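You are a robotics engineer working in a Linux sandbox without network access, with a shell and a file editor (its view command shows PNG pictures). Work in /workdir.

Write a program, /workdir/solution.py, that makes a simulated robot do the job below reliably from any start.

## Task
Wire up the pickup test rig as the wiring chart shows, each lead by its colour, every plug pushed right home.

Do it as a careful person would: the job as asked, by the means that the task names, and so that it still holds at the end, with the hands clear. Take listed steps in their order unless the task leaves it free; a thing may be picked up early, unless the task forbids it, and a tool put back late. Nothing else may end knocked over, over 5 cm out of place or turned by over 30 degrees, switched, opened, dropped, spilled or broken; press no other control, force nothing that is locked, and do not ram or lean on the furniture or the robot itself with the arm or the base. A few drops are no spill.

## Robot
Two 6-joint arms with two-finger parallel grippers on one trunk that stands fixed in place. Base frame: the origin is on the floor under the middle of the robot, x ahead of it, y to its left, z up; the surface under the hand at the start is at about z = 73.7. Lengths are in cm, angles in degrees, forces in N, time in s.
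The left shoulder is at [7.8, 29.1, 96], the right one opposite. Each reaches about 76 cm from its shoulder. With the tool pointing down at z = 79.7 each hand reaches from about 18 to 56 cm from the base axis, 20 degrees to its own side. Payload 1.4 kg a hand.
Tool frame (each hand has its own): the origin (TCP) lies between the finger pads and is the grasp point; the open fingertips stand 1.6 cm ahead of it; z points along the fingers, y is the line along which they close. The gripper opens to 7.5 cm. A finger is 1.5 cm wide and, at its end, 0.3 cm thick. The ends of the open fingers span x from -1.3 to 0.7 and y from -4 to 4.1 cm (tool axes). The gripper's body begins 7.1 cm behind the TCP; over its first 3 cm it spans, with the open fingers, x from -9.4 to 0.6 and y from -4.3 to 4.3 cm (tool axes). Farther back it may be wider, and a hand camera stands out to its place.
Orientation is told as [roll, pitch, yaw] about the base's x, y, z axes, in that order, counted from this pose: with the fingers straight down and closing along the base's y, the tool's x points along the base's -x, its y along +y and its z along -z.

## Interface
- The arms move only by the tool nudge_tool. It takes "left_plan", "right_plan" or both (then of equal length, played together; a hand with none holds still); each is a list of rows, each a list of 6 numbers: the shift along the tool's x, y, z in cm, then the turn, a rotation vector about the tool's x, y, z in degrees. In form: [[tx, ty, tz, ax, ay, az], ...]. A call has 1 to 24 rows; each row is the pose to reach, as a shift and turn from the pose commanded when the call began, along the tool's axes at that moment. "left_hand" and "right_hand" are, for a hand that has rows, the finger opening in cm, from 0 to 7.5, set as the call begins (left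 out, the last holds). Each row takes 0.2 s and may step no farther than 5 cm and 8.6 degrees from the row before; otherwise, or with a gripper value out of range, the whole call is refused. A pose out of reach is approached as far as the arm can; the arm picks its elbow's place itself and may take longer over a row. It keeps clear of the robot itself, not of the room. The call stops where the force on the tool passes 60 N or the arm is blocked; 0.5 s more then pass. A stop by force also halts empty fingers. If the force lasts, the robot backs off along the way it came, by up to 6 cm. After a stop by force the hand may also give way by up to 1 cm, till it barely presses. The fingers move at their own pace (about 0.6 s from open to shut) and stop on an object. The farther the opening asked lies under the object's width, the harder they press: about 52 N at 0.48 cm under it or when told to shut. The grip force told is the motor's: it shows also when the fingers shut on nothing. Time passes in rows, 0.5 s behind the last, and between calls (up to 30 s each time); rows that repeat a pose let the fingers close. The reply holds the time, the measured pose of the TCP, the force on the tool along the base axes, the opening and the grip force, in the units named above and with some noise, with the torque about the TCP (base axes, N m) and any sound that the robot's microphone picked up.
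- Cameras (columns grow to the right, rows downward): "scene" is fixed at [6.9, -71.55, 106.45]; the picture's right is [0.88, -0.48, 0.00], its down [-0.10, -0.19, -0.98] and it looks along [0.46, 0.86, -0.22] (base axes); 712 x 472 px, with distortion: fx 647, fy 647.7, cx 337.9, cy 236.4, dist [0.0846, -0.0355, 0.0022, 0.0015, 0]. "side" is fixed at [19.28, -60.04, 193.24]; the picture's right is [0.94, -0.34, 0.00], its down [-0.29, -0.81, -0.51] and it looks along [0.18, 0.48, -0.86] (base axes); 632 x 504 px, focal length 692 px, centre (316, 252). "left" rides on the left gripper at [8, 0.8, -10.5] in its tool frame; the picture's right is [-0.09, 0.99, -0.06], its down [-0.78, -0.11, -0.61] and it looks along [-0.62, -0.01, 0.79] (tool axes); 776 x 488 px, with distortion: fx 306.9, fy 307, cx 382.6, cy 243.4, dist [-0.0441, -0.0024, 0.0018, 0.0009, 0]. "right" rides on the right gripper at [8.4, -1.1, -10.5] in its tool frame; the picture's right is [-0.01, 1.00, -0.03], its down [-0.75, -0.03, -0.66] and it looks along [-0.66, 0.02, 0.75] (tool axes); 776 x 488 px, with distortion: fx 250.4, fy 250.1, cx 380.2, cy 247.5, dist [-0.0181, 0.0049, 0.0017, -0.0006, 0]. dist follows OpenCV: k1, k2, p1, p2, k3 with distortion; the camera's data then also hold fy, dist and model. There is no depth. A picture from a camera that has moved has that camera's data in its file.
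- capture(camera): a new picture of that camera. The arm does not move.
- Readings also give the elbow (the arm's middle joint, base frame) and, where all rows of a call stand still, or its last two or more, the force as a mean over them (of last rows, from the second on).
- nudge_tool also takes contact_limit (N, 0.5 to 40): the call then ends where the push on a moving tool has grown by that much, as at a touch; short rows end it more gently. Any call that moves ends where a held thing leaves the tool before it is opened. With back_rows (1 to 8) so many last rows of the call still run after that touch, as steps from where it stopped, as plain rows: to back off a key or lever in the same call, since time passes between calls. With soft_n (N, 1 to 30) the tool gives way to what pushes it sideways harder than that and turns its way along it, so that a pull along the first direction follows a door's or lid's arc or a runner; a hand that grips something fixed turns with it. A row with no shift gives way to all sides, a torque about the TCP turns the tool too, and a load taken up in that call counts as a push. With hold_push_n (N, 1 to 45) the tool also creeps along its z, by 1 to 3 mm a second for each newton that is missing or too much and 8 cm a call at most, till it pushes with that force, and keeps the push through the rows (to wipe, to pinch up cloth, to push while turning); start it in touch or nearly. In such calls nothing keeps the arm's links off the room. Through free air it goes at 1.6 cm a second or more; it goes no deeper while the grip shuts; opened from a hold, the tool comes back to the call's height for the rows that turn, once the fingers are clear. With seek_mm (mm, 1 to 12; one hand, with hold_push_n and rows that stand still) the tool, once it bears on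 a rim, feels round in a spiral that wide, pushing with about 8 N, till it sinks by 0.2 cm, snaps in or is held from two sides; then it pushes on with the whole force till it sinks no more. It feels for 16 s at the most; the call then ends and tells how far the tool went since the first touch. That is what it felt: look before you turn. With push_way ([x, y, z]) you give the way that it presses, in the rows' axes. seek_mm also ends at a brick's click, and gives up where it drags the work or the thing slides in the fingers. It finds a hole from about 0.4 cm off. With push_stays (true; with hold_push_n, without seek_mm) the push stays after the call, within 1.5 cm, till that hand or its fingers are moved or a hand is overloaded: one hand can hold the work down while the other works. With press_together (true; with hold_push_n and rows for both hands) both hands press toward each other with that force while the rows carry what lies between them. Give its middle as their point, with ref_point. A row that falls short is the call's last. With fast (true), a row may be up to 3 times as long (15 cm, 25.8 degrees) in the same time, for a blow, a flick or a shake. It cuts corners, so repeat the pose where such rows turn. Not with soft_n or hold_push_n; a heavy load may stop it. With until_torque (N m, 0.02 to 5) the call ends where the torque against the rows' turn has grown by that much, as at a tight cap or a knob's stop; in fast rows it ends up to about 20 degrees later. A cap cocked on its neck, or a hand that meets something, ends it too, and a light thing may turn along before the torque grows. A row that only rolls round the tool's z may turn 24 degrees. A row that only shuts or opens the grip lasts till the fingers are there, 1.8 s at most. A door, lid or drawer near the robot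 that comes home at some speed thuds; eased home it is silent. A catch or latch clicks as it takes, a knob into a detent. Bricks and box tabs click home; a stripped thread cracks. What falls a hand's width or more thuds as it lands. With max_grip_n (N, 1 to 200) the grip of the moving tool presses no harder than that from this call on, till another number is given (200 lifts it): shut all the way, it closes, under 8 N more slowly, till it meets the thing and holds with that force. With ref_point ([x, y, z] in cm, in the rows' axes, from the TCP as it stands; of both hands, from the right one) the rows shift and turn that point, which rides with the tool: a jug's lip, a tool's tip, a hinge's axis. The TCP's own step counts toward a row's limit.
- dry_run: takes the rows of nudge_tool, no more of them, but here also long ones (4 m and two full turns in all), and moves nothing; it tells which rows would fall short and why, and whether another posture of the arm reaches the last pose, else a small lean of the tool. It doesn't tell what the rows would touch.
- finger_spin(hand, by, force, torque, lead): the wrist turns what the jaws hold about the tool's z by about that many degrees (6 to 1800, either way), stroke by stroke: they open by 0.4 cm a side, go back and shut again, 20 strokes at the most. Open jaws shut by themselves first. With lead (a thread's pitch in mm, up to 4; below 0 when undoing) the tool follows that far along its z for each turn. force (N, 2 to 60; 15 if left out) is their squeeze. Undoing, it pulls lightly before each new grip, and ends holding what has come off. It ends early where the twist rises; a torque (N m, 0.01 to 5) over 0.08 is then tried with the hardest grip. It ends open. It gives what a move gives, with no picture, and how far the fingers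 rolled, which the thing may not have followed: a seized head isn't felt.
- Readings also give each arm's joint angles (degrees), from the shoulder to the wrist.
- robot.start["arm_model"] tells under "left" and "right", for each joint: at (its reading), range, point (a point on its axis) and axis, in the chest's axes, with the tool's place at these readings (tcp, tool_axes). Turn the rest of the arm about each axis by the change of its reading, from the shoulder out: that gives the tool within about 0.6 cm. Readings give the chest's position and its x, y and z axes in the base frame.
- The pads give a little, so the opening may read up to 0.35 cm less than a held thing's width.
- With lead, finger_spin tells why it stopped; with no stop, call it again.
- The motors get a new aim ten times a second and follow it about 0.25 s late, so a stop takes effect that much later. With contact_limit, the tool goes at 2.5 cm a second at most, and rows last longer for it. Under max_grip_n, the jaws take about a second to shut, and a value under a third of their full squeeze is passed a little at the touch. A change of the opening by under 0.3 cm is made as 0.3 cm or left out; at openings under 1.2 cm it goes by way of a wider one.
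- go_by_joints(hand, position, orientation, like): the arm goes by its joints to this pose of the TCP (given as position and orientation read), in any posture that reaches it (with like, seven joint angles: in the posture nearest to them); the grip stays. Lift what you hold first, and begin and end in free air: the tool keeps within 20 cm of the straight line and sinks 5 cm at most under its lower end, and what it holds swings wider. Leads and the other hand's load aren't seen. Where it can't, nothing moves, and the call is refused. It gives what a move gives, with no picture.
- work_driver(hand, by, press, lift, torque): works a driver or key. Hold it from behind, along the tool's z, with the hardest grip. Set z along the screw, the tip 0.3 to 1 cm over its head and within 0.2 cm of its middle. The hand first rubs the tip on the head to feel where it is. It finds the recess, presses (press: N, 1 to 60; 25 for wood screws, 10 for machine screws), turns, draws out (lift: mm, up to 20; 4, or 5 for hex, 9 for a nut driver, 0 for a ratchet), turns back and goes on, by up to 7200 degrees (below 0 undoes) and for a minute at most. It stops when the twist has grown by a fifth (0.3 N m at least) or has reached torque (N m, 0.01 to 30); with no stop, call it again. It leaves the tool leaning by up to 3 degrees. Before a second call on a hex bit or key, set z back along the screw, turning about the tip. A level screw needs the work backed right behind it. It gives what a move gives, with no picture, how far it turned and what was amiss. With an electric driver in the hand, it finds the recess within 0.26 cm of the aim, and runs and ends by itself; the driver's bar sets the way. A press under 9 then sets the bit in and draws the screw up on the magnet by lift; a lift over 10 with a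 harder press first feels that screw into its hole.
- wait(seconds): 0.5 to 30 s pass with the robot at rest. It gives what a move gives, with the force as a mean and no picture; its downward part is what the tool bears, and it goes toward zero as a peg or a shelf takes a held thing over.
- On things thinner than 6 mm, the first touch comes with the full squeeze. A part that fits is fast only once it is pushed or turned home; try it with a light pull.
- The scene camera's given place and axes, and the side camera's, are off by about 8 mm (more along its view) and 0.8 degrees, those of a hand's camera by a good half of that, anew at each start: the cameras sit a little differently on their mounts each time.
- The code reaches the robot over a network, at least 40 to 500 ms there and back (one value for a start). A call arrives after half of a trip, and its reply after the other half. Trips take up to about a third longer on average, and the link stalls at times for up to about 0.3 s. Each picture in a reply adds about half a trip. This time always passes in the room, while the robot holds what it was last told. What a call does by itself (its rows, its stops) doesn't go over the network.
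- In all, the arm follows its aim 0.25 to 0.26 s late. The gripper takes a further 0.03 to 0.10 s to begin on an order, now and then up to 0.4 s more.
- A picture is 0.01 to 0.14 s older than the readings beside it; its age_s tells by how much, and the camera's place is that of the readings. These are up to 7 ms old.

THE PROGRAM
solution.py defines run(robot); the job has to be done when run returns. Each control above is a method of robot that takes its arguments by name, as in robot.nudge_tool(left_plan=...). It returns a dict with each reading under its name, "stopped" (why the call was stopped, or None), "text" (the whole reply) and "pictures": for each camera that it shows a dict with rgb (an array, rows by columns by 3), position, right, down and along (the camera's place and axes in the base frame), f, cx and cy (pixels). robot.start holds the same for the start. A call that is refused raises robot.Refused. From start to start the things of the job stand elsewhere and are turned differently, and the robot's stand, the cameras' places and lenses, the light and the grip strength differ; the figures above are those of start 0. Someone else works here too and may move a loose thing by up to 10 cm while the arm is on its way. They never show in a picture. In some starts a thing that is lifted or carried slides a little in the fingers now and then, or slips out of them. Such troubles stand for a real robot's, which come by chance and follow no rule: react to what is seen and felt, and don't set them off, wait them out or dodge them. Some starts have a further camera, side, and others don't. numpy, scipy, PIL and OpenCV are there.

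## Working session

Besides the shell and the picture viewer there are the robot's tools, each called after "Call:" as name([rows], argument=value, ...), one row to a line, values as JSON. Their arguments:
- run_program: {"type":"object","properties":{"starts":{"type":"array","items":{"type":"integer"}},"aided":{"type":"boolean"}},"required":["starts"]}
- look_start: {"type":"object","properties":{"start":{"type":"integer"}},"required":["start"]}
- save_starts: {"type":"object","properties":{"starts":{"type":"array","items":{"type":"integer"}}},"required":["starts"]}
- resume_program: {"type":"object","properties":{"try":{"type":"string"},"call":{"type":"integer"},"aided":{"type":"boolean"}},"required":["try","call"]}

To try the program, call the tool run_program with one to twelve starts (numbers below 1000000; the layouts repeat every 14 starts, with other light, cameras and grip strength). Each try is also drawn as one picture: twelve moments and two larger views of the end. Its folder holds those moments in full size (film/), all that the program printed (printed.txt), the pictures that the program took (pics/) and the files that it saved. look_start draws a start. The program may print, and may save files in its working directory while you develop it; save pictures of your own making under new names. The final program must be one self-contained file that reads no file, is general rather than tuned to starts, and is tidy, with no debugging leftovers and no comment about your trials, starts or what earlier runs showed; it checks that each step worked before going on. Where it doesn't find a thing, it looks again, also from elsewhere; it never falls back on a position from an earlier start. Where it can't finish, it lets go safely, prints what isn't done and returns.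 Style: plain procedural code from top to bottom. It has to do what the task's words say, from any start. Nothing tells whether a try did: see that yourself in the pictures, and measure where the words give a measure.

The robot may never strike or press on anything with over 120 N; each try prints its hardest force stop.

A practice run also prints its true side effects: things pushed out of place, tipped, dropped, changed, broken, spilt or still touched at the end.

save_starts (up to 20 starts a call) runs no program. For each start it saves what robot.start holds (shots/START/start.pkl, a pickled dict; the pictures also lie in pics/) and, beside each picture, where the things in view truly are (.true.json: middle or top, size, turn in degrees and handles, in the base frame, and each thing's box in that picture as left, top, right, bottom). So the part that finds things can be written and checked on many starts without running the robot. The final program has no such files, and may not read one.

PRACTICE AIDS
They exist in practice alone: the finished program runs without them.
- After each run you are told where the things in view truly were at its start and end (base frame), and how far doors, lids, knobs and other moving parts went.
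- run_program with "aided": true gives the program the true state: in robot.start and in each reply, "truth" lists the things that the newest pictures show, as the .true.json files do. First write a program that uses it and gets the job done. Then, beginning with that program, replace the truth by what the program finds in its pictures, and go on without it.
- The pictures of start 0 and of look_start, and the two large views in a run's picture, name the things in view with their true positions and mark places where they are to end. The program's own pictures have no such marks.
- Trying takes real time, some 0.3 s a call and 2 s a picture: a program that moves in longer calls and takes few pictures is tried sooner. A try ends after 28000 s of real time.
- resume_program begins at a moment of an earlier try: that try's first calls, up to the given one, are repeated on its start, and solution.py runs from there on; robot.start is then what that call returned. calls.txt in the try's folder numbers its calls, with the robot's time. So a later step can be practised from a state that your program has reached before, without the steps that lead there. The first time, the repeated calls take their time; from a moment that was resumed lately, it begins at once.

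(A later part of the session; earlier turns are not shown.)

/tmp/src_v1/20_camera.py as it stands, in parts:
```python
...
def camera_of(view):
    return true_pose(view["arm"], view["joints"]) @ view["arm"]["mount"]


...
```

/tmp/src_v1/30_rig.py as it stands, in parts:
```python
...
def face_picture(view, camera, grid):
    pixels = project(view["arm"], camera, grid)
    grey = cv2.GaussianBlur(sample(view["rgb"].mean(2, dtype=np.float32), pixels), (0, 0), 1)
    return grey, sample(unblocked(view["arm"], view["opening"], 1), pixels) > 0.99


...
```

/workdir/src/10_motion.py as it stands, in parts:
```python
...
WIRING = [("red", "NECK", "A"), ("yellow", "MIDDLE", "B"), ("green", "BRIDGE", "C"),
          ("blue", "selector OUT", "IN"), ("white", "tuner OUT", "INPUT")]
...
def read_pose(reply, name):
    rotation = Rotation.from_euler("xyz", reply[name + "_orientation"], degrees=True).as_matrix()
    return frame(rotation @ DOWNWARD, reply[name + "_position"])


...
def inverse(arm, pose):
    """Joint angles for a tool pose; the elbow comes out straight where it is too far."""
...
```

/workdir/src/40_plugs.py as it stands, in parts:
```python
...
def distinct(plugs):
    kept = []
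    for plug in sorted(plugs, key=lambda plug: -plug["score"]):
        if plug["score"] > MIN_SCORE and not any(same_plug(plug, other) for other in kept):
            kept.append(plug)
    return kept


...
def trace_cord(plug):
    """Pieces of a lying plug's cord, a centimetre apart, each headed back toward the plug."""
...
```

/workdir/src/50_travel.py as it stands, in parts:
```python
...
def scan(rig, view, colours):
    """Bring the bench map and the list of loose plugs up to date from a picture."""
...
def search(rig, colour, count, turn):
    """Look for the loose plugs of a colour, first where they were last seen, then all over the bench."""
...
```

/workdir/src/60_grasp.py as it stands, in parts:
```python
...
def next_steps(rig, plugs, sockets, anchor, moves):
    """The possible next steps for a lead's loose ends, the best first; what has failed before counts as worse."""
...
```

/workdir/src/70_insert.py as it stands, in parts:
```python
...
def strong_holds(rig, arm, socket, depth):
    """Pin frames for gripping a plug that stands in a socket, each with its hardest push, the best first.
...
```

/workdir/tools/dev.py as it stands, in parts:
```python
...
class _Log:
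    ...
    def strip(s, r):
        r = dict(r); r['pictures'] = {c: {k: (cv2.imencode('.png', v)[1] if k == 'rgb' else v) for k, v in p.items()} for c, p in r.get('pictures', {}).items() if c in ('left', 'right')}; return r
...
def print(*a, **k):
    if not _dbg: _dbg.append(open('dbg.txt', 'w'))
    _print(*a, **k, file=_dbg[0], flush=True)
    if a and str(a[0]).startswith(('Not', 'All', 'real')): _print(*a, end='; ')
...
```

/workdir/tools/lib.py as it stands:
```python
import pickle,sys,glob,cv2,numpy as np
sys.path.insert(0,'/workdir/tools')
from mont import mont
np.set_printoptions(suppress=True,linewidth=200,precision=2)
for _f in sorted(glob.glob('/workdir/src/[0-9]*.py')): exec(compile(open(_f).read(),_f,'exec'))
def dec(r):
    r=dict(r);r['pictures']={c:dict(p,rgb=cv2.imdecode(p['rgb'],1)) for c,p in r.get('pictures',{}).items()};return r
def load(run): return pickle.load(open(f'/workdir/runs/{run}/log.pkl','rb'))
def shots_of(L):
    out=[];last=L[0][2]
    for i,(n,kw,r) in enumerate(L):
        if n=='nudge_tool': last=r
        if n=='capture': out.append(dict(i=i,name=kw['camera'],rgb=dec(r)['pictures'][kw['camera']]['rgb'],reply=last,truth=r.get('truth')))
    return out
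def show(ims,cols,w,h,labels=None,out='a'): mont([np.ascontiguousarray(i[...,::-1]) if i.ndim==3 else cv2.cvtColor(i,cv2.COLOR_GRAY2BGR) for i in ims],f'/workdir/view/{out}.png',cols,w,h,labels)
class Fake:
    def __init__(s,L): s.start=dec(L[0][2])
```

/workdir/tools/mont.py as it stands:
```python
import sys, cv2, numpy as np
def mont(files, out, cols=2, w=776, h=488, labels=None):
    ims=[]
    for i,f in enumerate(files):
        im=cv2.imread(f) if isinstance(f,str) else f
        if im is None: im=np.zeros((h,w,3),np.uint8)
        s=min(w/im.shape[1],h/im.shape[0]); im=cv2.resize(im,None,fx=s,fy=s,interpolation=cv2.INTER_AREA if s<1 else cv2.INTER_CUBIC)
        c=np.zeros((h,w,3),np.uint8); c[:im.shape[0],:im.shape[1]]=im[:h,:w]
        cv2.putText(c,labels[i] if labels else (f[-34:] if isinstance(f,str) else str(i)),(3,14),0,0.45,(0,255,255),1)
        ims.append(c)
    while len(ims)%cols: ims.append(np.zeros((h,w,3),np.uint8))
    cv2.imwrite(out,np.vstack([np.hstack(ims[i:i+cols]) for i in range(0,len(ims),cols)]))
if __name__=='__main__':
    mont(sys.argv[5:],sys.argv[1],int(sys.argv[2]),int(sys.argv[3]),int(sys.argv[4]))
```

```bash
cd /workdir && cat >> tools/lib.py <<'E'
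import gzip,time,os
def DEBUG(*a): pass
def state(run,n=None):
    fs=sorted(glob.glob(f'/workdir/runs/{run}/state*.pkz'));f=[f for f in fs if n is None or int(f[-8:-4])<=n][-1]
    rig=pickle.load(gzip.open(f));faces=pickle.load(gzip.open(f'/workdir/runs/{run}/faces.pkz'))
    rig['faces']={k:dict(faces[k],arm=rig['arms'][nm=='right']) for k,nm in rig['faces'].items()};rig.setdefault('steps',[]);return rig
def view_at(rig,L,i):
    name=L[i][1]['camera'];arm=rig['arms'][name=='right'];r=next(r for n,k,r in L[i::-1] if name+'_position' in r)
    return dict(arm=arm,rgb=dec(L[i][2])['pictures'][name]['rgb'],joints=inverse(arm,read_pose(r,name)),opening=r[name+'_gripper_width'],truth=L[i][2].get('truth'))
E
cat > /tmp/a.py <<'E'
exec(open('/workdir/tools/lib.py').read())
run='016_start8';L=load(run)
rig=state(run,140)
caps=[i for i,l in enumerate(L[:120]) if l[0]=='capture']
for c,*ends in WIRING:
    P=distinct([p for i in caps[:4] for p in scan(rig,view_at(rig,L,i),[c]) if p['score']>0.5])[:2]
    t=time.process_time();S=next_steps(rig,P,ends,None,0);print(c,[(p['place'][:2],round(np.degrees(p['yaw'])),len(list(trace_cord(p)))) for p in P],'%.1fs'%(time.process_time()-t))
    seen=set()
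    for s in S:
        k=(s['grip']['kind'],id(s['plug']))
        if k not in seen: seen.add(k);print('   ',s['key'],s['grip']['tilt'],s['grip']['roll'],s['at']['place'][:2],s.get('socket') or (s['spot']['place'][:2],round(np.degrees(s['spot']['yaw']))),round(s['cost']))
for c,*ends in WIRING:
    for s in ends:
        rig['plugged'][s]=c;t=time.process_time();print(s,[h['tag'] for h in strong_holds(rig,rig['faces'][s]['arm'],s,1)][:4],'%.1f'%(time.process_time()-t))
E
OMP_NUM_THREADS=1 python3 /tmp/a.py | grep -v room
```

```text
red [(array([26.37, 52.73]), -173, 3), (array([28.36, 50.58]), -180, 22)] 0.5s
    ['shift', 'left', 1] 0 0 [26.37 52.73] (array([33.5, 34.5]), -60) 22
    ['shift', 'left', 1] 0 0 [28.36 50.58] (array([33.5, 34.5]), -60) 22
    ['drag', 'left', 1] 0 0 [32.71 51.01] (array([26. , 33.1]), 90) 70
    ['drag', 'left', 1] 0 0 [30.68 53.56] (array([24.5, 34.6]), 90) 72
yellow [(array([29.71,  5.96]), 121, 12), (array([33.26,  7.92]), 123, 10)] 1.2s
    ['shift', 'left', 1] 0 0 [29.71  5.96] (array([35., 15.]), 45) 19
    ['shift', 'left', 1] 0 0 [33.26  7.92] (array([38., 15.]), 45) 20
    ['drag', 'left', 1] 0 0 [35.73  4.28] (array([34.64, 19.25]), -105) 66
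    ['drag', 'left', 1] 0 0 [32.    2.21] (array([39.61, 18.11]), -135) 67
green [(array([18.52,  6.15]), 61, 22), (array([19.85, 11.81]), 134, 20)] 0.9s
    ['shift', 'left', 1] -15 0 [19.85 11.81] (array([35. , 13.5]), 30) 23
    ['shift', 'left', 0] -15 20 [18.52  6.15] (array([35. , 13.5]), 0) 30
    ['drag', 'left', 1] 0 0 [22.44  8.32] (array([37.9, 13.5]), 180) 67
    ['drag', 'left', 1] -15 0 [20.39 -0.14] (array([36.27, 16.2 ]), -150) 75
blue [(array([24.49, 44.87]), 114, 17), (array([32.86, 42.55]), -160, 13)] 0.0s
    ['insert', 'left', 0] 35 0 [24.49 44.87] selector OUT 10
white [(array([26.11, 23.08]), 159, 11), (array([24.1 , 30.98]), 167, 22)] 0.9s
    ['shift', 'left', 1] 0 0 [26.11 23.08] (array([38., 15.]), 45) 34
    ['shift', 'left', 1] -15 0 [24.1  30.98] (array([38. , 13.5]), 30) 35
    ['drag', 'left', 1] 0 0 [32.47 21.01] (array([26. ,  3.8]), 90) 73
    ['drag', 'left', 1] 0 0 [30.54 29.16] (array([23. , 11.3]), 90) 78
NECK [(52, -55, 40), (52, 55, 39), (45, 55, 35), (45, -55, 35)] 0.0
A [(57, 55, 44), (61, 55, 44), (61, 45, 41), (52, 55, 40)] 0.0
MIDDLE [(52, -55, 41), (45, -55, 36), (57, -35, 34), (52, -45, 34)] 0.0
B [(57, 55, 44), (61, 55, 44), (61, 45, 42), (52, 55, 41)] 0.0
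BRIDGE [(52, -55, 42), (45, -55, 37), (52, -45, 36), (57, -35, 35)] 0.0
C [(61, 45, 44), (57, 55, 44), (61, 55, 44), (52, 55, 42)] 0.0
selector OUT [(61, 45, 44), (52, 55, 44), (57, 55, 44), (61, 55, 44)] 0.0
IN [(61, -20, 44), (57, -35, 44), (61, -35, 44), (52, -45, 44)] 0.0
tuner OUT [(61, -35, 44), (57, -45, 44), (61, -45, 44), (61, -20, 41)] 0.0
INPUT [(61, -45, 44), (57, -55, 44), (61, -55, 44), (52, -55, 43)] 0.1
```

Call:
run_program(starts=[0,1,6,8,10], aided=true)

```text
start 0: the program ran to its end; ended at 1889 s after 1156 calls; force stops 0; side effects: rig white lead a is still touched; picture: runs/022_start0/film.png
truly, at the start (base frame, cm): red lead middle [31.8, 39.2, 74.1]; red jack plug middle [21.1, 37.9, 74.3], turned 91.0 degrees; red jack plug middle [23.0, 42.3, 74.2], turned 79.0 degrees; yellow lead middle [42.3, -24.1, 74.1]; yellow jack plug middle [33.5, -13.1, 74.2], turned 55.0 degrees; yellow jack plug middle [43.2, -10.6, 74.2], turned 9.0 degrees; green lead middle [45.6, -15.2, 74.0]; green jack plug middle [37.1, -1.6, 74.2], turned -116.0 degrees; green jack plug middle [36.6, 1.2, 74.2], turned 39.0 degrees; blue lead middle [38.1, 32.4, 74.5]; blue jack plug middle [30.6, 29.5, 74.4], turned 48.0 degrees; blue jack plug middle [25.2, 32.5, 74.4], turned 107.0 degrees; white lead middle [38.9, 13.9, 74.1]; white jack plug middle [28.0, 18.2, 74.4], turned 61.0 degrees; white jack plug middle [30.1, 21.9, 74.4], turned 60.0 degrees
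truly, at the end (base frame, cm): red lead middle [44.1, 20.2, 76.0]; red jack plug middle [52.5, 14.3, 77.9], turned -84.0 degrees; red jack plug middle [51.4, 26.3, 77.9], turned -84.0 degrees; yellow lead middle [45.9, 13.9, 76.6]; yellow jack plug middle [53.0, 9.7, 77.9], turned -84.0 degrees; yellow jack plug middle [50.8, 32.3, 77.9], turned -84.0 degrees; green lead middle [47.0, 10.4, 76.8]; green jack plug middle [50.2, 38.2, 77.9], turned -82.0 degrees; green jack plug middle [53.4, 5.0, 77.9], turned -83.0 degrees; blue lead middle [49.4, -12.7, 76.4]; blue jack plug middle [54.5, -0.8, 77.9], turned -84.0 degrees; blue jack plug middle [55.5, -10.8, 77.9], turned 96.0 degrees; white lead middle [47.8, -17.2, 76.6]; white jack plug middle [46.3, -17.2, 77.5], turned 95.0 degrees; white jack plug middle [57.0, -26.4, 77.9], turned -85.0 degrees; cream pickup box middle [28.1, 60.0, 75.4], turned -69.0 degrees
CRASH TimeoutError
real 2701 s, cpu 97 s, calls 1157;

start 1: the program ran to its end; ended at 1466 s after 949 calls; force stops 0; side effects: none; picture: runs/022_start1/film.png
truly, at the start (base frame, cm): red lead middle [32.2, 42.2, 75.2]; red jack plug middle [22.5, 38.4, 75.2], turned 98.0 degrees; red jack plug middle [22.4, 42.7, 75.2], turned 100.0 degrees; yellow lead middle [24.5, -10.6, 75.0]; yellow jack plug middle [22.5, -0.9, 75.2], turned -67.0 degrees; yellow jack plug middle [27.4, 4.7, 75.2], turned 6.0 degrees; green lead middle [31.6, -24.5, 74.9]; green jack plug middle [22.7, -6.8, 75.2], turned -119.0 degrees; green jack plug middle [35.8, -8.9, 75.2], turned 1.0 degrees; blue lead middle [36.4, 29.0, 75.4]; blue jack plug middle [22.2, 28.2, 75.3], turned 90.0 degrees; blue jack plug middle [29.8, 36.1,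 75.3], turned 81.0 degrees; white lead middle [35.6, 25.5, 75.3]; white jack plug middle [25.7, 18.2, 75.3], turned 119.0 degrees; white jack plug middle [24.0, 24.5, 75.3], turned 103.0 degrees; cream pickup box middle [30.6, 59.3, 76.3], turned -53.0 degrees
truly, at the end (base frame, cm): red lead middle [42.4, 16.2, 76.2]; red jack plug middle [49.1, 23.1, 78.8], turned 87.0 degrees; red jack plug middle [48.4, 11.1, 78.8], turned -93.0 degrees; yellow lead middle [37.8, 14.5, 76.0]; yellow jack plug middle [49.4, 29.0, 78.8], turned -91.0 degrees; yellow jack plug middle [48.1, 6.4, 78.8], turned -93.0 degrees; green lead middle [37.5, 11.6, 76.2]; green jack plug middle [49.8, 35.0, 78.8], turned 85.0 degrees; green jack plug middle [47.9, 1.6, 78.8], turned -94.0 degrees; blue lead middle [39.4, -12.0, 76.7]; blue jack plug middle [47.4, -14.2, 78.8], turned -93.0 degrees; blue jack plug middle [48.0, -4.2, 78.8], turned 87.0 degrees; white lead middle [39.7, -19.9, 77.4]; white jack plug middle [46.5, -29.9, 78.8], turned 87.0 degrees; white jack plug middle [47.1, -19.6, 78.8], turned 87.0 degrees; cream pickup box middle [30.6, 59.3, 76.3], turned -53.0 degrees
All ten plugs are home.; real 1924 s, cpu 73 s, calls 950;

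start 6: the program ran to its end; ended at 1954 s after 1106 calls; force stops 0; side effects: none; picture: runs/022_start6/film.png
truly, at the start (base frame, cm): red lead middle [26.5, 44.9, 75.4]; red jack plug middle [15.8, 46.6, 75.6], turned 74.0 degrees; red jack plug middle [18.5, 48.9, 75.5], turned 84.0 degrees; yellow lead middle [31.3, -15.3, 75.4]; yellow jack plug middle [33.1, -0.8, 75.5], turned -11.0 degrees; yellow jack plug middle [34.0, -2.7, 75.5], turned -2.0 degrees; green lead middle [24.3, -7.7, 75.2]; green jack plug middle [16.5, 6.1, 75.5], turned 2.0 degrees; green jack plug middle [20.4, 12.0, 75.5], turned 41.0 degrees; blue lead middle [32.6, 34.9, 75.7]; blue jack plug middle [18.5, 35.8, 75.7], turned 82.0 degrees; blue jack plug middle [25.6, 39.2, 75.7], turned 64.0 degrees; white lead middle [33.0, 25.8, 75.8]; white jack plug middle [22.9, 23.2, 75.7], turned 59.0 degrees; white jack plug middle [21.4, 32.5, 75.7], turned 72.0 degrees; cream pickup box middle [26.9, 63.7, 76.7], turned -97.0 degrees
truly, at the end (base frame, cm): red lead middle [35.9, 21.4, 77.4]; red jack plug middle [44.2, 16.9, 79.2], turned 89.0 degrees; red jack plug middle [44.4, 28.9, 79.2], turned -90.0 degrees; yellow lead middle [33.5, 19.4, 76.6]; yellow jack plug middle [44.5, 34.9, 79.2], turned -90.0 degrees; yellow jack plug middle [44.1, 12.2, 79.2], turned -90.0 degrees; green lead middle [32.0, -4.8, 75.9]; green jack plug middle [16.5, 6.1, 75.5], turned 1.0 degrees; green jack plug middle [43.9, 7.5, 79.2], turned 89.0 degrees; blue lead middle [40.4, -5.5, 78.5]; blue jack plug middle [44.3, -8.4, 79.2], turned 89.0 degrees; blue jack plug middle [44.4, 1.6, 79.2], turned -91.0 degrees; white lead middle [40.5, -14.8, 77.2]; white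 jack plug middle [44.2, -13.8, 79.2], turned 92.0 degrees; white jack plug middle [44.0, -24.1, 79.2], turned -91.0 degrees; cream pickup box middle [26.9, 63.7, 76.7], turned -97.0 degrees
Not done: green plug in BRIDGE; real 2517 s, cpu 90 s, calls 1107;

start 8: the program ran to its end; ended at 1458 s after 940 calls; force stops 0; side effects: none; picture: runs/022_start8/film.png
truly, at the start (base frame, cm): red lead middle [36.7, 53.8, 75.4]; red jack plug middle [28.1, 50.4, 75.3], turned 94.0 degrees; red jack plug middle [26.3, 52.7, 75.3], turned 99.0 degrees; yellow lead middle [39.6, -4.0, 75.0]; yellow jack plug middle [29.6, 6.2, 75.3], turned 30.0 degrees; yellow jack plug middle [33.1, 8.1, 75.3], turned 34.0 degrees; green lead middle [27.2, -4.6, 75.0]; green jack plug middle [19.8, 11.9, 75.3], turned -136.0 degrees; green jack plug middle [18.9, 6.5, 75.3], turned -29.0 degrees; blue lead middle [35.4, 39.6, 76.2]; blue jack plug middle [31.9, 42.2, 75.5], turned -77.0 degrees; blue jack plug middle [24.2, 45.9, 75.4], turned -158.0 degrees; white lead middle [35.5, 25.1, 75.3]; white jack plug middle [25.3, 23.7, 75.4], turned 68.0 degrees; white jack plug middle [23.3, 31.3, 75.4], turned 77.0 degrees
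truly, at the end (base frame, cm): red lead middle [42.0, 24.3, 77.0]; red jack plug middle [48.0, 19.2, 78.9], turned -95.0 degrees; red jack plug middle [49.1, 31.2, 78.9], turned -93.0 degrees; yellow lead middle [40.6, 22.0, 77.1]; yellow jack plug middle [49.6, 37.1, 78.9], turned 86.0 degrees; yellow jack plug middle [47.6, 14.5, 78.9], turned 85.0 degrees; green lead middle [39.5, 23.5, 76.0]; green jack plug middle [50.1, 43.1, 78.9], turned 85.0 degrees; green jack plug middle [47.2, 9.8, 78.9], turned -92.0 degrees; blue lead middle [41.2, -2.8, 77.8]; blue jack plug middle [46.4, -6.1, 78.9], turned 85.0 degrees; blue jack plug middle [47.2, 3.9, 78.9], turned -90.0 degrees; white lead middle [37.5, -14.9, 76.6]; white jack plug middle [45.0, -21.7, 78.9], turned -94.0 degrees; white jack plug middle [45.9, -11.4, 78.9], turned -95.0 degrees; cream pickup box middle [32.1, 66.5, 76.4], turned -68.0 degrees
All ten plugs are home.; real 1719 s, cpu 71 s, calls 941;

start 10: the program ran to its end; ended at 1480 s after 955 calls; force stops 0; side effects: none; picture: runs/022_start10/film.png
truly, at the start (base frame, cm): red lead middle [40.4, 18.2, 73.8]; red jack plug middle [30.6, 16.1, 73.9], turned 91.0 degrees; red jack plug middle [30.6, 20.1, 73.9], turned 92.0 degrees; yellow lead middle [29.5, -26.8, 73.7]; yellow jack plug middle [32.8, -13.2, 73.9], turned -22.0 degrees; yellow jack plug middle [36.5, -14.7, 73.9], turned -22.0 degrees; green lead middle [26.5, -48.5, 73.4]; green jack plug middle [27.8, -31.1, 74.0], turned -106.0 degrees; green jack plug middle [31.8, -31.0, 73.9], turned 173.0 degrees; blue lead middle [47.9, 25.4, 74.0]; blue jack plug middle [46.1, 25.3, 74.1], turned 19.0 degrees; blue jack plug middle [34.7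, 33.6, 74.1], turned 41.0 degrees; white lead middle [50.7, 7.3, 74.7]; white jack plug middle [39.5, 13.4, 74.1], turned -124.0 degrees; white jack plug middle [41.9, 10.1, 74.1], turned 77.0 degrees; cream pickup box middle [38.1, 48.4, 75.2], turned -64.0 degrees
truly, at the end (base frame, cm): red lead middle [48.1, 1.3, 76.6]; red jack plug middle [53.4, -0.5, 77.6], turned 85.0 degrees; red jack plug middle [54.3, 11.5, 77.6], turned -91.0 degrees; yellow lead middle [45.6, 11.3, 75.7]; yellow jack plug middle [54.8, 17.5, 77.6], turned -94.0 degrees; yellow jack plug middle [53.1, -5.1, 77.6], turned -94.0 degrees; green lead middle [39.5, 4.1, 74.7]; green jack plug middle [55.3, 23.5, 77.6], turned -94.0 degrees; green jack plug middle [52.7, -9.8, 77.6], turned -94.0 degrees; blue lead middle [42.8, -19.8, 75.7]; blue jack plug middle [52.0, -25.7, 77.6], turned 86.0 degrees; blue jack plug middle [52.8, -15.7, 77.6], turned 83.0 degrees; white lead middle [41.8, -33.4, 75.7]; white jack plug middle [50.8, -41.4, 77.6], turned 85.0 degrees; white jack plug middle [51.6, -31.1, 77.6], turned 86.0 degrees; cream pickup box middle [38.1, 48.4, 75.2], turned -64.0 degrees
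All ten plugs are home.; real 1781 s, cpu 82 s, calls 956;
```

```bash
cd /workdir && cat > tools/steps.py <<'E'
import sys,re,glob
args=[a for a in sys.argv[1:] if not a.startswith('-')];odd='-o' in sys.argv
for run in [r for a in args for r in sorted(glob.glob(f'/workdir/runs/{a}'+('' if '_' in a else '_*')))]:
    txt=open(f'{run}/dbg.txt').read();B=txt.split('\n== ')[1:];print(run.split('/')[-1],len(B),'steps', 'SURVEY:'+' '.join(set(re.findall('NO ROUTE|SHORT',txt.split('\n== ')[0]))))
    for blk in B:
        L=blk.split('\n');m=re.match(r"(\w+) \('?(\w*)'?,? ?(\d*)\) #(\d+) t (\S+)",L[0]);o=[];f=None;bad=False
        for l in L[1:]:
            if l.startswith(' plan'):
                g=re.match(r' plan (\w)\w+ \[ *(\S+) +(\S+).*?tilt (\S+) rev (\d) -> (.*) cost',l);to=re.sub(r' +',' ',re.sub(r'array|[()\[\],]|\.\d*','',g[6])).strip().replace(' ',',')
                o.append('%s(%.0f,%.0f)t%sr%s>%s'%(g[1],float(g[2]),float(g[3]),g[4],g[5],to));bad|='DRAG' in to
            elif l.startswith('  width'): o.append('w'+l.split()[1]);w=float(l.split()[1]);bad|=not(0.9<w<1.05 or 1.2<w<1.36)
            elif l.startswith('  pin'):
                bad|=any(x[0]=='p' for x in o);o.append('p%.0f'%float(l.split('pitch')[1].split()[0])+('/%d'%(int(l.split()[-1])-90) if 'TRUE' in l else ''))
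            elif l.startswith('  hold'): bad|=any(x[0]=='h' for x in o);o.append('h'+re.sub(r'[() ]','',l[6:]))
            elif l.startswith('    push'):
                f=l.split()[1]
                if o[-1]=='snap': o[-1]+=f
            elif 'HEARD' in l: o.append(l.split('heard: ')[1][:-2]);bad|=o[-1]!='snap'
            elif l.startswith('  gap'):
                g=re.search(r' (None|[-\d.]+) \[? *([-\d.]+)',l);o.append('g%s(%s)'%(g[1],g[2][:3]));bad|=g[1]=='None'
            else:
                for k,v in (('NO ROUTE','NOROUTE'),('lost at','LOST'),('no plan','NOPLAN'),('left the tool','LEFT'),('blocked','BLOCK'),('SHORT','SHORT'),('    back','BACK'),('NO MATCH','NOMATCH'),('settled','settle'),('SETTLE','SETTLEREF'),('Error','ERROR'),('NOTE',l.strip()[:40])):
                    if k in l:
                        bad=True
                        if o[-1:]!=[v]: o.append(v)
                        break
        if bad or not odd or (m[3] and int(m[3])>5): print(' ',m[2][:1],m[3],'#'+m[4],' '.join(o))
E
python3 tools/steps.py 022_start0 022_start6; python3 tools/steps.py -o 022_start1 022_start8 022_start10
```

```text
022_start0 31 steps SURVEY:
  r 0 #103 l(23,43)t-15r1>42,24,-90 w0.97 settle
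  r 1 #122 l(43,24)t35r0>NECK w0.97 settle p-2/-1 g0.42(1.6) h57,55,44 snap27 g-0.1(1.6)
  r 2 #180 l(24,37)t-15r1>47,4,-90 w0.97 settle
  r 3 #197 l(47,4)t35r0>A w1.01 p-10/-8 g0.42(1.5) h61,45,44 snap30 g-0.06(1.4)
  y 0 #250 l(34,-13)t15r1>33,7,30 w0.97
  y 1 #270 l(34,8)t0r0>44,4,0 w0.97 settle
  y 2 #294 l(44,4)t35r0>B w0.97 p-5/-4 g0.46(1.6) h61,45,44 snap27 g-0.1(1.6)
  y 3 #359 l(44,-9)t25r1>42,28,75 w0.97
  y 4 #379 l(43,29)t0r0>39,33,30 w0.97 settle
  y 5 #396 l(39,32)t35r0>MIDDLE w0.97 settle p0/1 g0.42(1.7) h57,55,44 snap24 g-0.02(1.6)
  g 0 #450 l(37,2)t0r1>45,4,45 w0.97 settle
  g 1 #472 l(46,4)t35r0>C w1.01 p-1/1 g0.46(1.5) h57,45,44 snap24 g-0.14(1.3)
  g 2 #525 l(37,-1)t0r1>26,27,75 w0.97
  g 3 #545 l(26,27)t0r0>38,40,15 w1.01 settle
  g 4 #562 l(38,40)t0r0>33,10,-30 w0.97
  g 5 #578 l(34,11)t35r0>BRIDGE w0.97 settle p-6/-4 g0.42(1.6) h57,-55,44 snap27 g-0.1(1.5)
  b 0 #635 l(31,29)t0r1>35,-3,105 w1.29 settle
  b 1 #652 r(35,-3)t35r0>selector,OUT w1.29 p1/1 g0.94(1.6) h61,-45,44 snap27 g-0.06(1.5)
  b 2 #714 r(34,22)t35r0>IN w1.29 p-7/-5 g1.06(1.5) h57,-55,44 NOMATCH snap27 g-0.02(1.5)
  w 0 #776 r(29,19)t0r0>42,-16,0 w1.29 SHORT
  w 1 #797 settle SHORT settle r(31,21)t0r0>roll-20,42,-22,0 w1.29
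  w 2 #825 r(42,-22)t0r0>45,-27,0 w1.29
  w 3 #844 r(46,-27)t35r0>INPUT w1.29 p-0/-1 g0.82(1.3) h57,55,44 NOMATCH snap21 g-0.14(1.3)
  w 4 #900 r(44,-5)t0r0>42,-22,-30 w1.29
  w 5 #916 r(41,-18)t0r0>47,-25,-75 w1.29
  w 6 #932 r(46,-22)t35r0>tuner,OUT w1.29 p1/1 NOMATCH p1/1 NOMATCH p1/1 NOMATCH p1/1 NOMATCH p1/1 NOMATCH p1/1 NOMATCH p1/1 NOMATCH
  w 7 #1011 r(44,-17)t0r0>45,-27,-45 w1.29 SHORT
  w 8 #1027 settle r(47,-19)t0r0>47,-27,-45 w1.29 SHORT
  w 9 #1044 settle r(48,-19)t0r0>47,-27,-45 w1.29 SHORT
  w 10 #1061 settle r(47,-19)t35r0>tuner,OUT w1.29 p1/1 NOMATCH p1/1 NOMATCH p1/1 NOMATCH p1/1 NOMATCH p2/1 NOMATCH p2/1 NOMATCH p2/1 NOMATCH
  w 11 #1141 r(44,-17)t35r0>tuner,OUT w1.29 ERROR
022_start6 36 steps SURVEY:
  r 0 #97 l(19,49)t0r0>33,24,0 w0.99 settle
  r 1 #117 l(33,24)t35r0>NECK w1.0 settle p-6/-5 g0.22(1.6) h52,55,36 snap15 g-0.06(1.6)
  r 2 #174 l(19,43)t0r0>roll20,35,15,0 SHORT BLOCK
  r 3 #188 settle l(19,43)t-15r1>roll-20,32,13,-120 w0.99
  r 4 #211 l(32,13)t35r0>A w0.99 settle p-5/-4 snap14 g-0.14(1.6)
  y 0 #251 l(33,-1)t0r1>32,12,45 w1.51
  y 1 #268 l(34,-3)t0r1>32,12,45 w0.99 settle
  y 2 #289 l(32,12)t35r0>B w0.99 settle p0/1 snap17 g-0.1(1.6)
  y 3 #323 l(31,2)t35r0>MIDDLE w1.0 settle p-1/1 NOMATCH p-0/1 NOMATCH p-1/1 NOMATCH p-0/1 NOMATCH p-0/1 NOMATCH p-1/1 NOMATCH p-1/1 NOMATCH NOROUTE
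  y 4 #405 l(42,35)t35r0>MIDDLE w0.99 p-8/-7 NOMATCH p-9/-7 NOMATCH p-9/-7 NOMATCH p-9/-7 NOMATCH p-8/-7 NOMATCH p-9/-7 NOMATCH p-10/-7 NOMATCH NOROUTE
  y 5 #485 l(42,35)t25r0>30,9,-45 w0.99 NOROUTE
  y 6 #499 l(42,35)t35r0>MIDDLE w0.99 p-9/-7 NOMATCH p-10/-7 NOMATCH p-10/-7 NOMATCH p-10/-7 NOMATCH p-9/-7 NOMATCH p-9/-7 NOMATCH p-9/-7 NOMATCH NOROUTE
  y 7 #582 l(42,35)t35r0>MIDDLE w0.99 p-16/-13 NOMATCH g0.18(1.5) h52,-55,40 NOMATCH snap15 g-0.14(1.5)
  g 0 #631 l(20,12)t-28r1>35,3,15 NOROUTE
  g 1 #640 r(20,12)t-28r1>33,7,-15 NOROUTE
  g 2 #651 l(20,12)t0r1>DRAG6,35,1,135 w0.19 settle
  g 3 #667 l(31,6)t0r1>26,0,-135 w0.99
  g 4 #683 l(26,-0)t35r0>C w1.0 settle p2/3 snap17 g-0.02(1.5)
  g 5 #719 NOPLAN
  b 0 #722 l(25,39)t-15r1>30,4,-105 w1.29 settle
  b 1 #739 l(31,5)t35r0>selector,OUT w1.28 settle p3/2 snap13 g-0.14(1.5)
  b 2 #780 l(24,31)t15r0>33,-9,-30 SHORT
  b 3 #793 settle l(24,31)t0r1>32,-7,105 w1.29 settle
  b 4 #811 r(32,-8)t35r0>IN w1.28 p1/0 snap13 g-0.1(1.6)
  w 0 #850 l(21,28)t-28r1>33,6,30 w1.29 settle
  w 1 #873 r(26,24)t35r0>tuner,OUT LOST
  w 2 #885 r(33,6)t0r0>33,-21,-30 w1.28
  w 3 #909 r(28,7)t0r1>27,-22,-60 w1.29
  w 4 #933 r(34,-20)t35r0>INPUT w1.29 p-4/-4 snap12 g-0.14(1.4)
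  w 5 #971 r(27,-22)t35r0>tuner,OUT w1.29 settle p0/0 snap10 g-0.1(1.6)
  c 0 #1007 g-0.1(1.5) g-0.1(1.5) g-0.1(1.6) g-0.1(1.6) g-0.02(1.4) g-0.1(1.6) g-0.14(1.6) g-0.1(1.6) g-0.22(1.6)
  g 0 #1036 NOPLAN
  c 0 #1039 g-0.14(1.5) g-0.1(1.5) g-0.1(1.5) g-0.1(1.4) g-0.02(1.5) g-0.1(1.5) g-0.14(1.4) g-0.1(1.4) g-0.18(1.3)
  g 0 #1070 NOPLAN
  c 0 #1073 g-0.1(1.5) g-0.1(1.5) g-0.1(1.4) g-0.1(1.6) g-0.02(1.5) g-0.1(1.6) g-0.14(1.5) g-0.1(1.4) g-0.14(1.4)
    #1106 
022_start1 23 steps SURVEY:
  r 0 #94 l(23,43)t-15r1>38,16,-105 w1.01 settle
  r 1 #113 l(38,17)t35r0>A w0.98 settle p1/2 g0.34(1.5) h61,45,44 snap24 g-0.1(1.5)
  r 2 #168 l(24,34)t0r1>42,36,75 w0.98 settle
  r 3 #185 l(43,37)t35r0>NECK w1.01 settle p-1/1 g0.46(1.6) h57,55,44 snap27 g-0.1(1.6)
  y 0 #241 l(27,5)t0r1>36,6,30 w0.98 settle
  y 2 #316 l(22,-1)t-28r0>35,18,15 w0.98 settle
  y 3 #337 l(35,18)t35r0>MIDDLE w0.98 settle p-1/0 g0.46(1.6) h52,55,39 NOMATCH snap30 g0.02(1.6)
  g 0 #395 l(36,-9)t15r1>36,1,45 w0.98 settle
  g 3 #492 l(41,36)t35r0>BRIDGE w0.98 p-3/-2 g0.38(1.3) h57,-55,44 NOMATCH snap33 g-0.02(1.3)
  b 0 #550 l(23,28)t-15r1>36,-9,15 w1.29 settle
  w 2 #855 r(34,-28)t35r0>INPUT w1.29 settle p0/1 g0.94(1.4) h52,-55,40 snap30 g-0.1(1.3)
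022_start8 28 steps SURVEY:
  r 1 #115 l(33,33)t35r0>NECK w0.97 settle p-3/-2 g0.38(1.4) h52,-55,40 snap24 g-0.06(1.4)
  r 2 #167 l(26,47)t0r0>38,16,0 w0.97 settle
  y 5 #354 l(44,42)t35r0>MIDDLE w0.93 settle p0/2 g0.38(1.5) h52,-55,41 snap27 g-0.02(1.6)
  g 0 #407 l(20,12)t-15r1>30,15,60 NOROUTE
  g 2 #432 l(30,14)t35r0>C w0.97 settle p-1/1 g0.54(1.3) h61,45,44 snap27 g-0.1(1.4)
  g 3 #487 l(20,12)t-15r1>23,39,105 NOROUTE
  g 5 #515 l(35,19)t0r0>41,46,0 w0.97 settle
  g 6 #535 l(41,47)t0r0>30,34,-75 w0.99
  g 7 #551 l(30,35)t35r0>BRIDGE w0.99 settle p-1/0 g0.38(1.4) h52,-55,42 snap27 g-0.14(1.3)
  b 0 #604 l(25,45)t35r0>selector,OUT w1.29 settle p2/2 g0.98(1.3) h61,45,44 snap27 g-0.18(1.5)
  w 0 #751 l(25,23)t-15r1>35,-7,15 w1.29 settle
  w 1 #771 r(28,21)t35r0>tuner,OUT w1.23 p2/1 g0.94(1.4) h61,-35,44 NOMATCH snap21 g-0.14(1.3)
  w 3 #850 r(36,-16)t35r0>INPUT w1.29 p-9/-9 g1.1(1.3) h61,-45,44 NOMATCH snap21 g-0.06(1.3)
022_start10 24 steps SURVEY:
  r 1 #118 l(35,8)t35r0>NECK w0.98 settle p-3/-2 g0.34(1.5) h57,55,44 snap30 g-0.1(1.5)
  g 0 #377 r(32,-31)t0r0>41,-12,0 w1.01 settle
  g 2 #456 l(35,1)t0r1>39,22,60 w0.98 SHORT
  g 3 #474 settle l(39,22)t35r0>BRIDGE w0.98 p-5/-5 g0.34(1.4) h57,55,44 NOMATCH snap27 g-0.14(1.4)
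  b 0 #527 l(35,33)t-15r0>35,3,-45 w1.3 settle
  b 4 #655 r(38,-26)t35r0>IN w1.3 settle p-7/-6 g1.06(1.3) h57,-55,44 NOMATCH snap27 g0.02(1.4)
  w 1 #735 r(39,-31)t35r0>tuner,OUT LOST
  w 5 #844 r(37,-28)t35r0>tuner,OUT w1.27 p1/1 BACK p-2/-2 g0.98(1.3) h52,55,39 NOMATCH snap27 g-0.14(1.3)
```

```bash
cd /workdir && cat > /tmp/a.py <<'E'
exec(open('/workdir/tools/lib.py').read())
ims=[]
for run,n,s in (('022_start0',932,'tuner OUT'),('022_start6',323,'MIDDLE')):
    L=load(run);rig=state(run,n);i=next(i for i in range(n,len(L)) if 'pin' in L[i][1]);i=next(j for j in range(i+1,len(L)) if L[j][0]=='capture')
    v=view_at(rig,L,i);ims.append(v['rgb']);f=rig['faces'][s]
    g=cv2.cvtColor(f['grey'].astype(np.uint8),cv2.COLOR_GRAY2RGB)
    for c in f['corners']: cv2.circle(g,tuple(map(int,c)),2,(255,0,0),-1)
    g2,_=face_picture(v,np.linalg.inv(rig['pose'])@camera_of(v),f['grid']);print(len(f['corners']))
    ims.append(np.vstack([g,cv2.cvtColor(g2.astype(np.uint8),cv2.COLOR_GRAY2RGB)]))
show(ims,2,776,488)
E
OMP_NUM_THREADS=1 python3 /tmp/a.py; grep -h "^   tip" runs/022_*/dbg.txt | sed 's/.*(\([0-9]*\), \([0-9]*\)).*/\1/' | sort -n | uniq -c | head -12 | tr '\n' ' '
```

```text
14
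9
     12 8      14 9      10 10      12 11      19 12       9 13      17 14      10 15       5 16       4 17      13 18      21 19 
```

View /workdir/view/a.png

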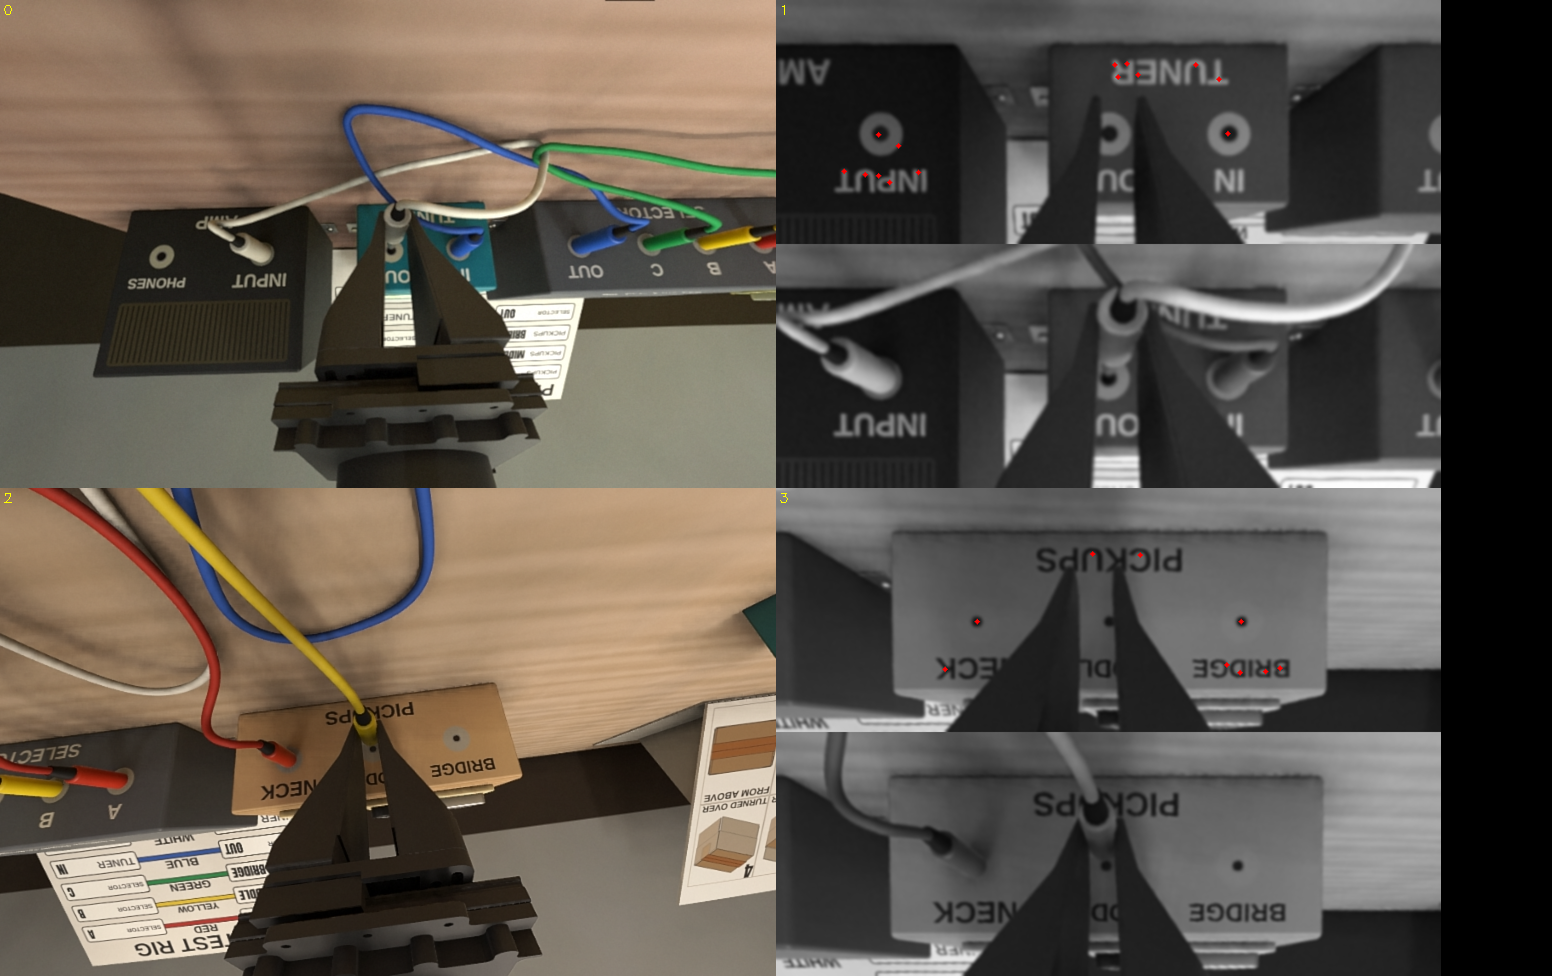

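```bash
cd /workdir && for r in 0 6 10; do grep -B2 -A1 "^SHORT" runs/022_start$r/dbg.txt | cut -c1-230 | grep -v "^--" | head -14; echo; done; grep -h -B1 "NO ROUTE" runs/022_start[68]/dbg.txt | cut -c1-200 | grep -v "^--" | head -24; grep -A6 "'green', 5" runs/022_start6/dbg.txt
```

```text
    down 0.6 [-0.    0.02  0.22] [-1.8 -2.5  3.5]
  width 1.29
SHORT right None True []
  carried 1.29 [ 1.2 31.9 -3.9]
SHORT right None True []
SHORT right None True []
SHORT right None True []

== step ('white', 1) #797 t 1328.7 cpu 67
  settled [-0.1   0.07 -0.04  0.92  0.47  0.02] None
SHORT right None True []
  settled [-0.11 -0.1   0.17  0.58  0.57 -0.01] None
    down 0.6 [-0.09 -0.    0.01] [-1.  -0.8  3.7]
  width 1.29

  seen red [18.18 43.03 75.54] 140 s0.92 #183
  grip {'tilt': 0.0, 'reversed': 0.0, 'roll': 20.0, 'radius': 0.55, 'aside': 0.0, 'along': 0.0, 'opening': 2.5, 'crowding': 0.05} TRUE [18.8, 43.5, 75.7] -61 84
SHORT left None False ["left hand out of reach, approached as far as the arm can: row 2 (row 2: the arm would meet the robot's body; short by 0.4 cm and 0.0 degrees)"]
SHORT left stopped in row 2 (left hand): the arm was blocked (hand on something outside); the commanded pose is now the measured one True ["left hand out of reach, approached as far as the arm can: row 2 (row 2: the arm would meet

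    down 0.1 [-0.1   0.05  0.48] [-2.1 -0.1 19.4]
    down 0.6 [-0.24  0.04  0.29] [-2.   0.9 28. ]
SHORT left None True []


    down 0.6 [-0.11  0.11  0.16] [-0.4  1.   5.3]
  width 0.98
SHORT left None True []
  carried 0.98 [  3.5 -11.6  -1.7]
SHORT left None True []


  DRY left hand would fall short: row 23 (row 23: the arm would meet the robot's body; short by 0.3 cm and 2.0 degrees; no clear posture reaches the last pose from here; it does with the tool turned b
  NO ROUTE left [31.63 35.   81.09]
  DRY left hand would fall short: row 23 (row 23: the arm would meet the robot's body; short by 0.3 cm and 2.0 degrees; no clear posture reaches the last pose from here; it does with the tool turned b
  NO ROUTE left [31.63 35.   81.09]
  width 0.99
  NO ROUTE left [30.06  9.44 81.16]
  DRY left hand would fall short: row 21, 23 (row 21: the arm would meet the robot's body; short by 0.3 cm and 3.0 degrees; no clear posture reaches the last pose from here; it does with the tool turn
  NO ROUTE left [31.63 35.   81.09]
  DRY left hand would fall short: row 20, 21, 22, 23, 24 (row 20: the arm would meet the robot's body; short by 1.2 cm and 4.0 degrees; no clear posture reaches the last pose from here; it does with t
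  NO ROUTE left [20.64 11.82 81.14]
  DRY right hand would fall short: row 21, 22, 23, 24 (row 21: the arm would meet the robot's body; short by 0.4 cm and 0.0 degrees; no clear posture reaches the last pose from here; it does with the 
  NO ROUTE right [20.65 11.78 81.14]
  DRY left hand would fall short: row 21, 22, 23, 24 (row 21: the arm would meet the robot's body; short by 0.7 cm and 2.0 degrees; no clear posture reaches the last pose from here)
  NO ROUTE left [19.86 12.05 80.84]
  DRY left hand would fall short: row 21, 22, 23, 24 (row 21: the arm would meet the robot's body; short by 0.7 cm and 2.0 degrees; no clear posture reaches the last pose from here)
  NO ROUTE left [19.7  11.92 80.84]
== step ('green', 5) #719 t 1246.6 cpu 53
  seen green [16.37  5.88 75.54] 88 s0.68 #722
  room 0.00
  no plan 1

== step ('blue', 0) #722 t 1251.0 cpu 53
  seen blue [19.28 35.26 75.69] 170 s0.88 #725
```

```bash
cd /workdir && cat > tools/pics.py <<'E'
exec(open('/workdir/tools/lib.py').read())
ims=[];lab=[]
for a in sys.argv[1:]:
    if '_' in a: L=load(a);run=a;continue
    i=next(i for i in range(int(a),len(L)) if L[i][0]=='capture');ims.append(list(dec(L[i][2])['pictures'].values())[0]['rgb'][::-1,::-1]);lab.append(f'{run} #{i}')
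show(ims,2 if len(ims)<5 else 3,*((776,488) if len(ims)<5 else (560,352)),lab)
E
python3 tools/pics.py 022_start0 776 779 800 806 022_start10 457 476
```

```text
(no output)
```

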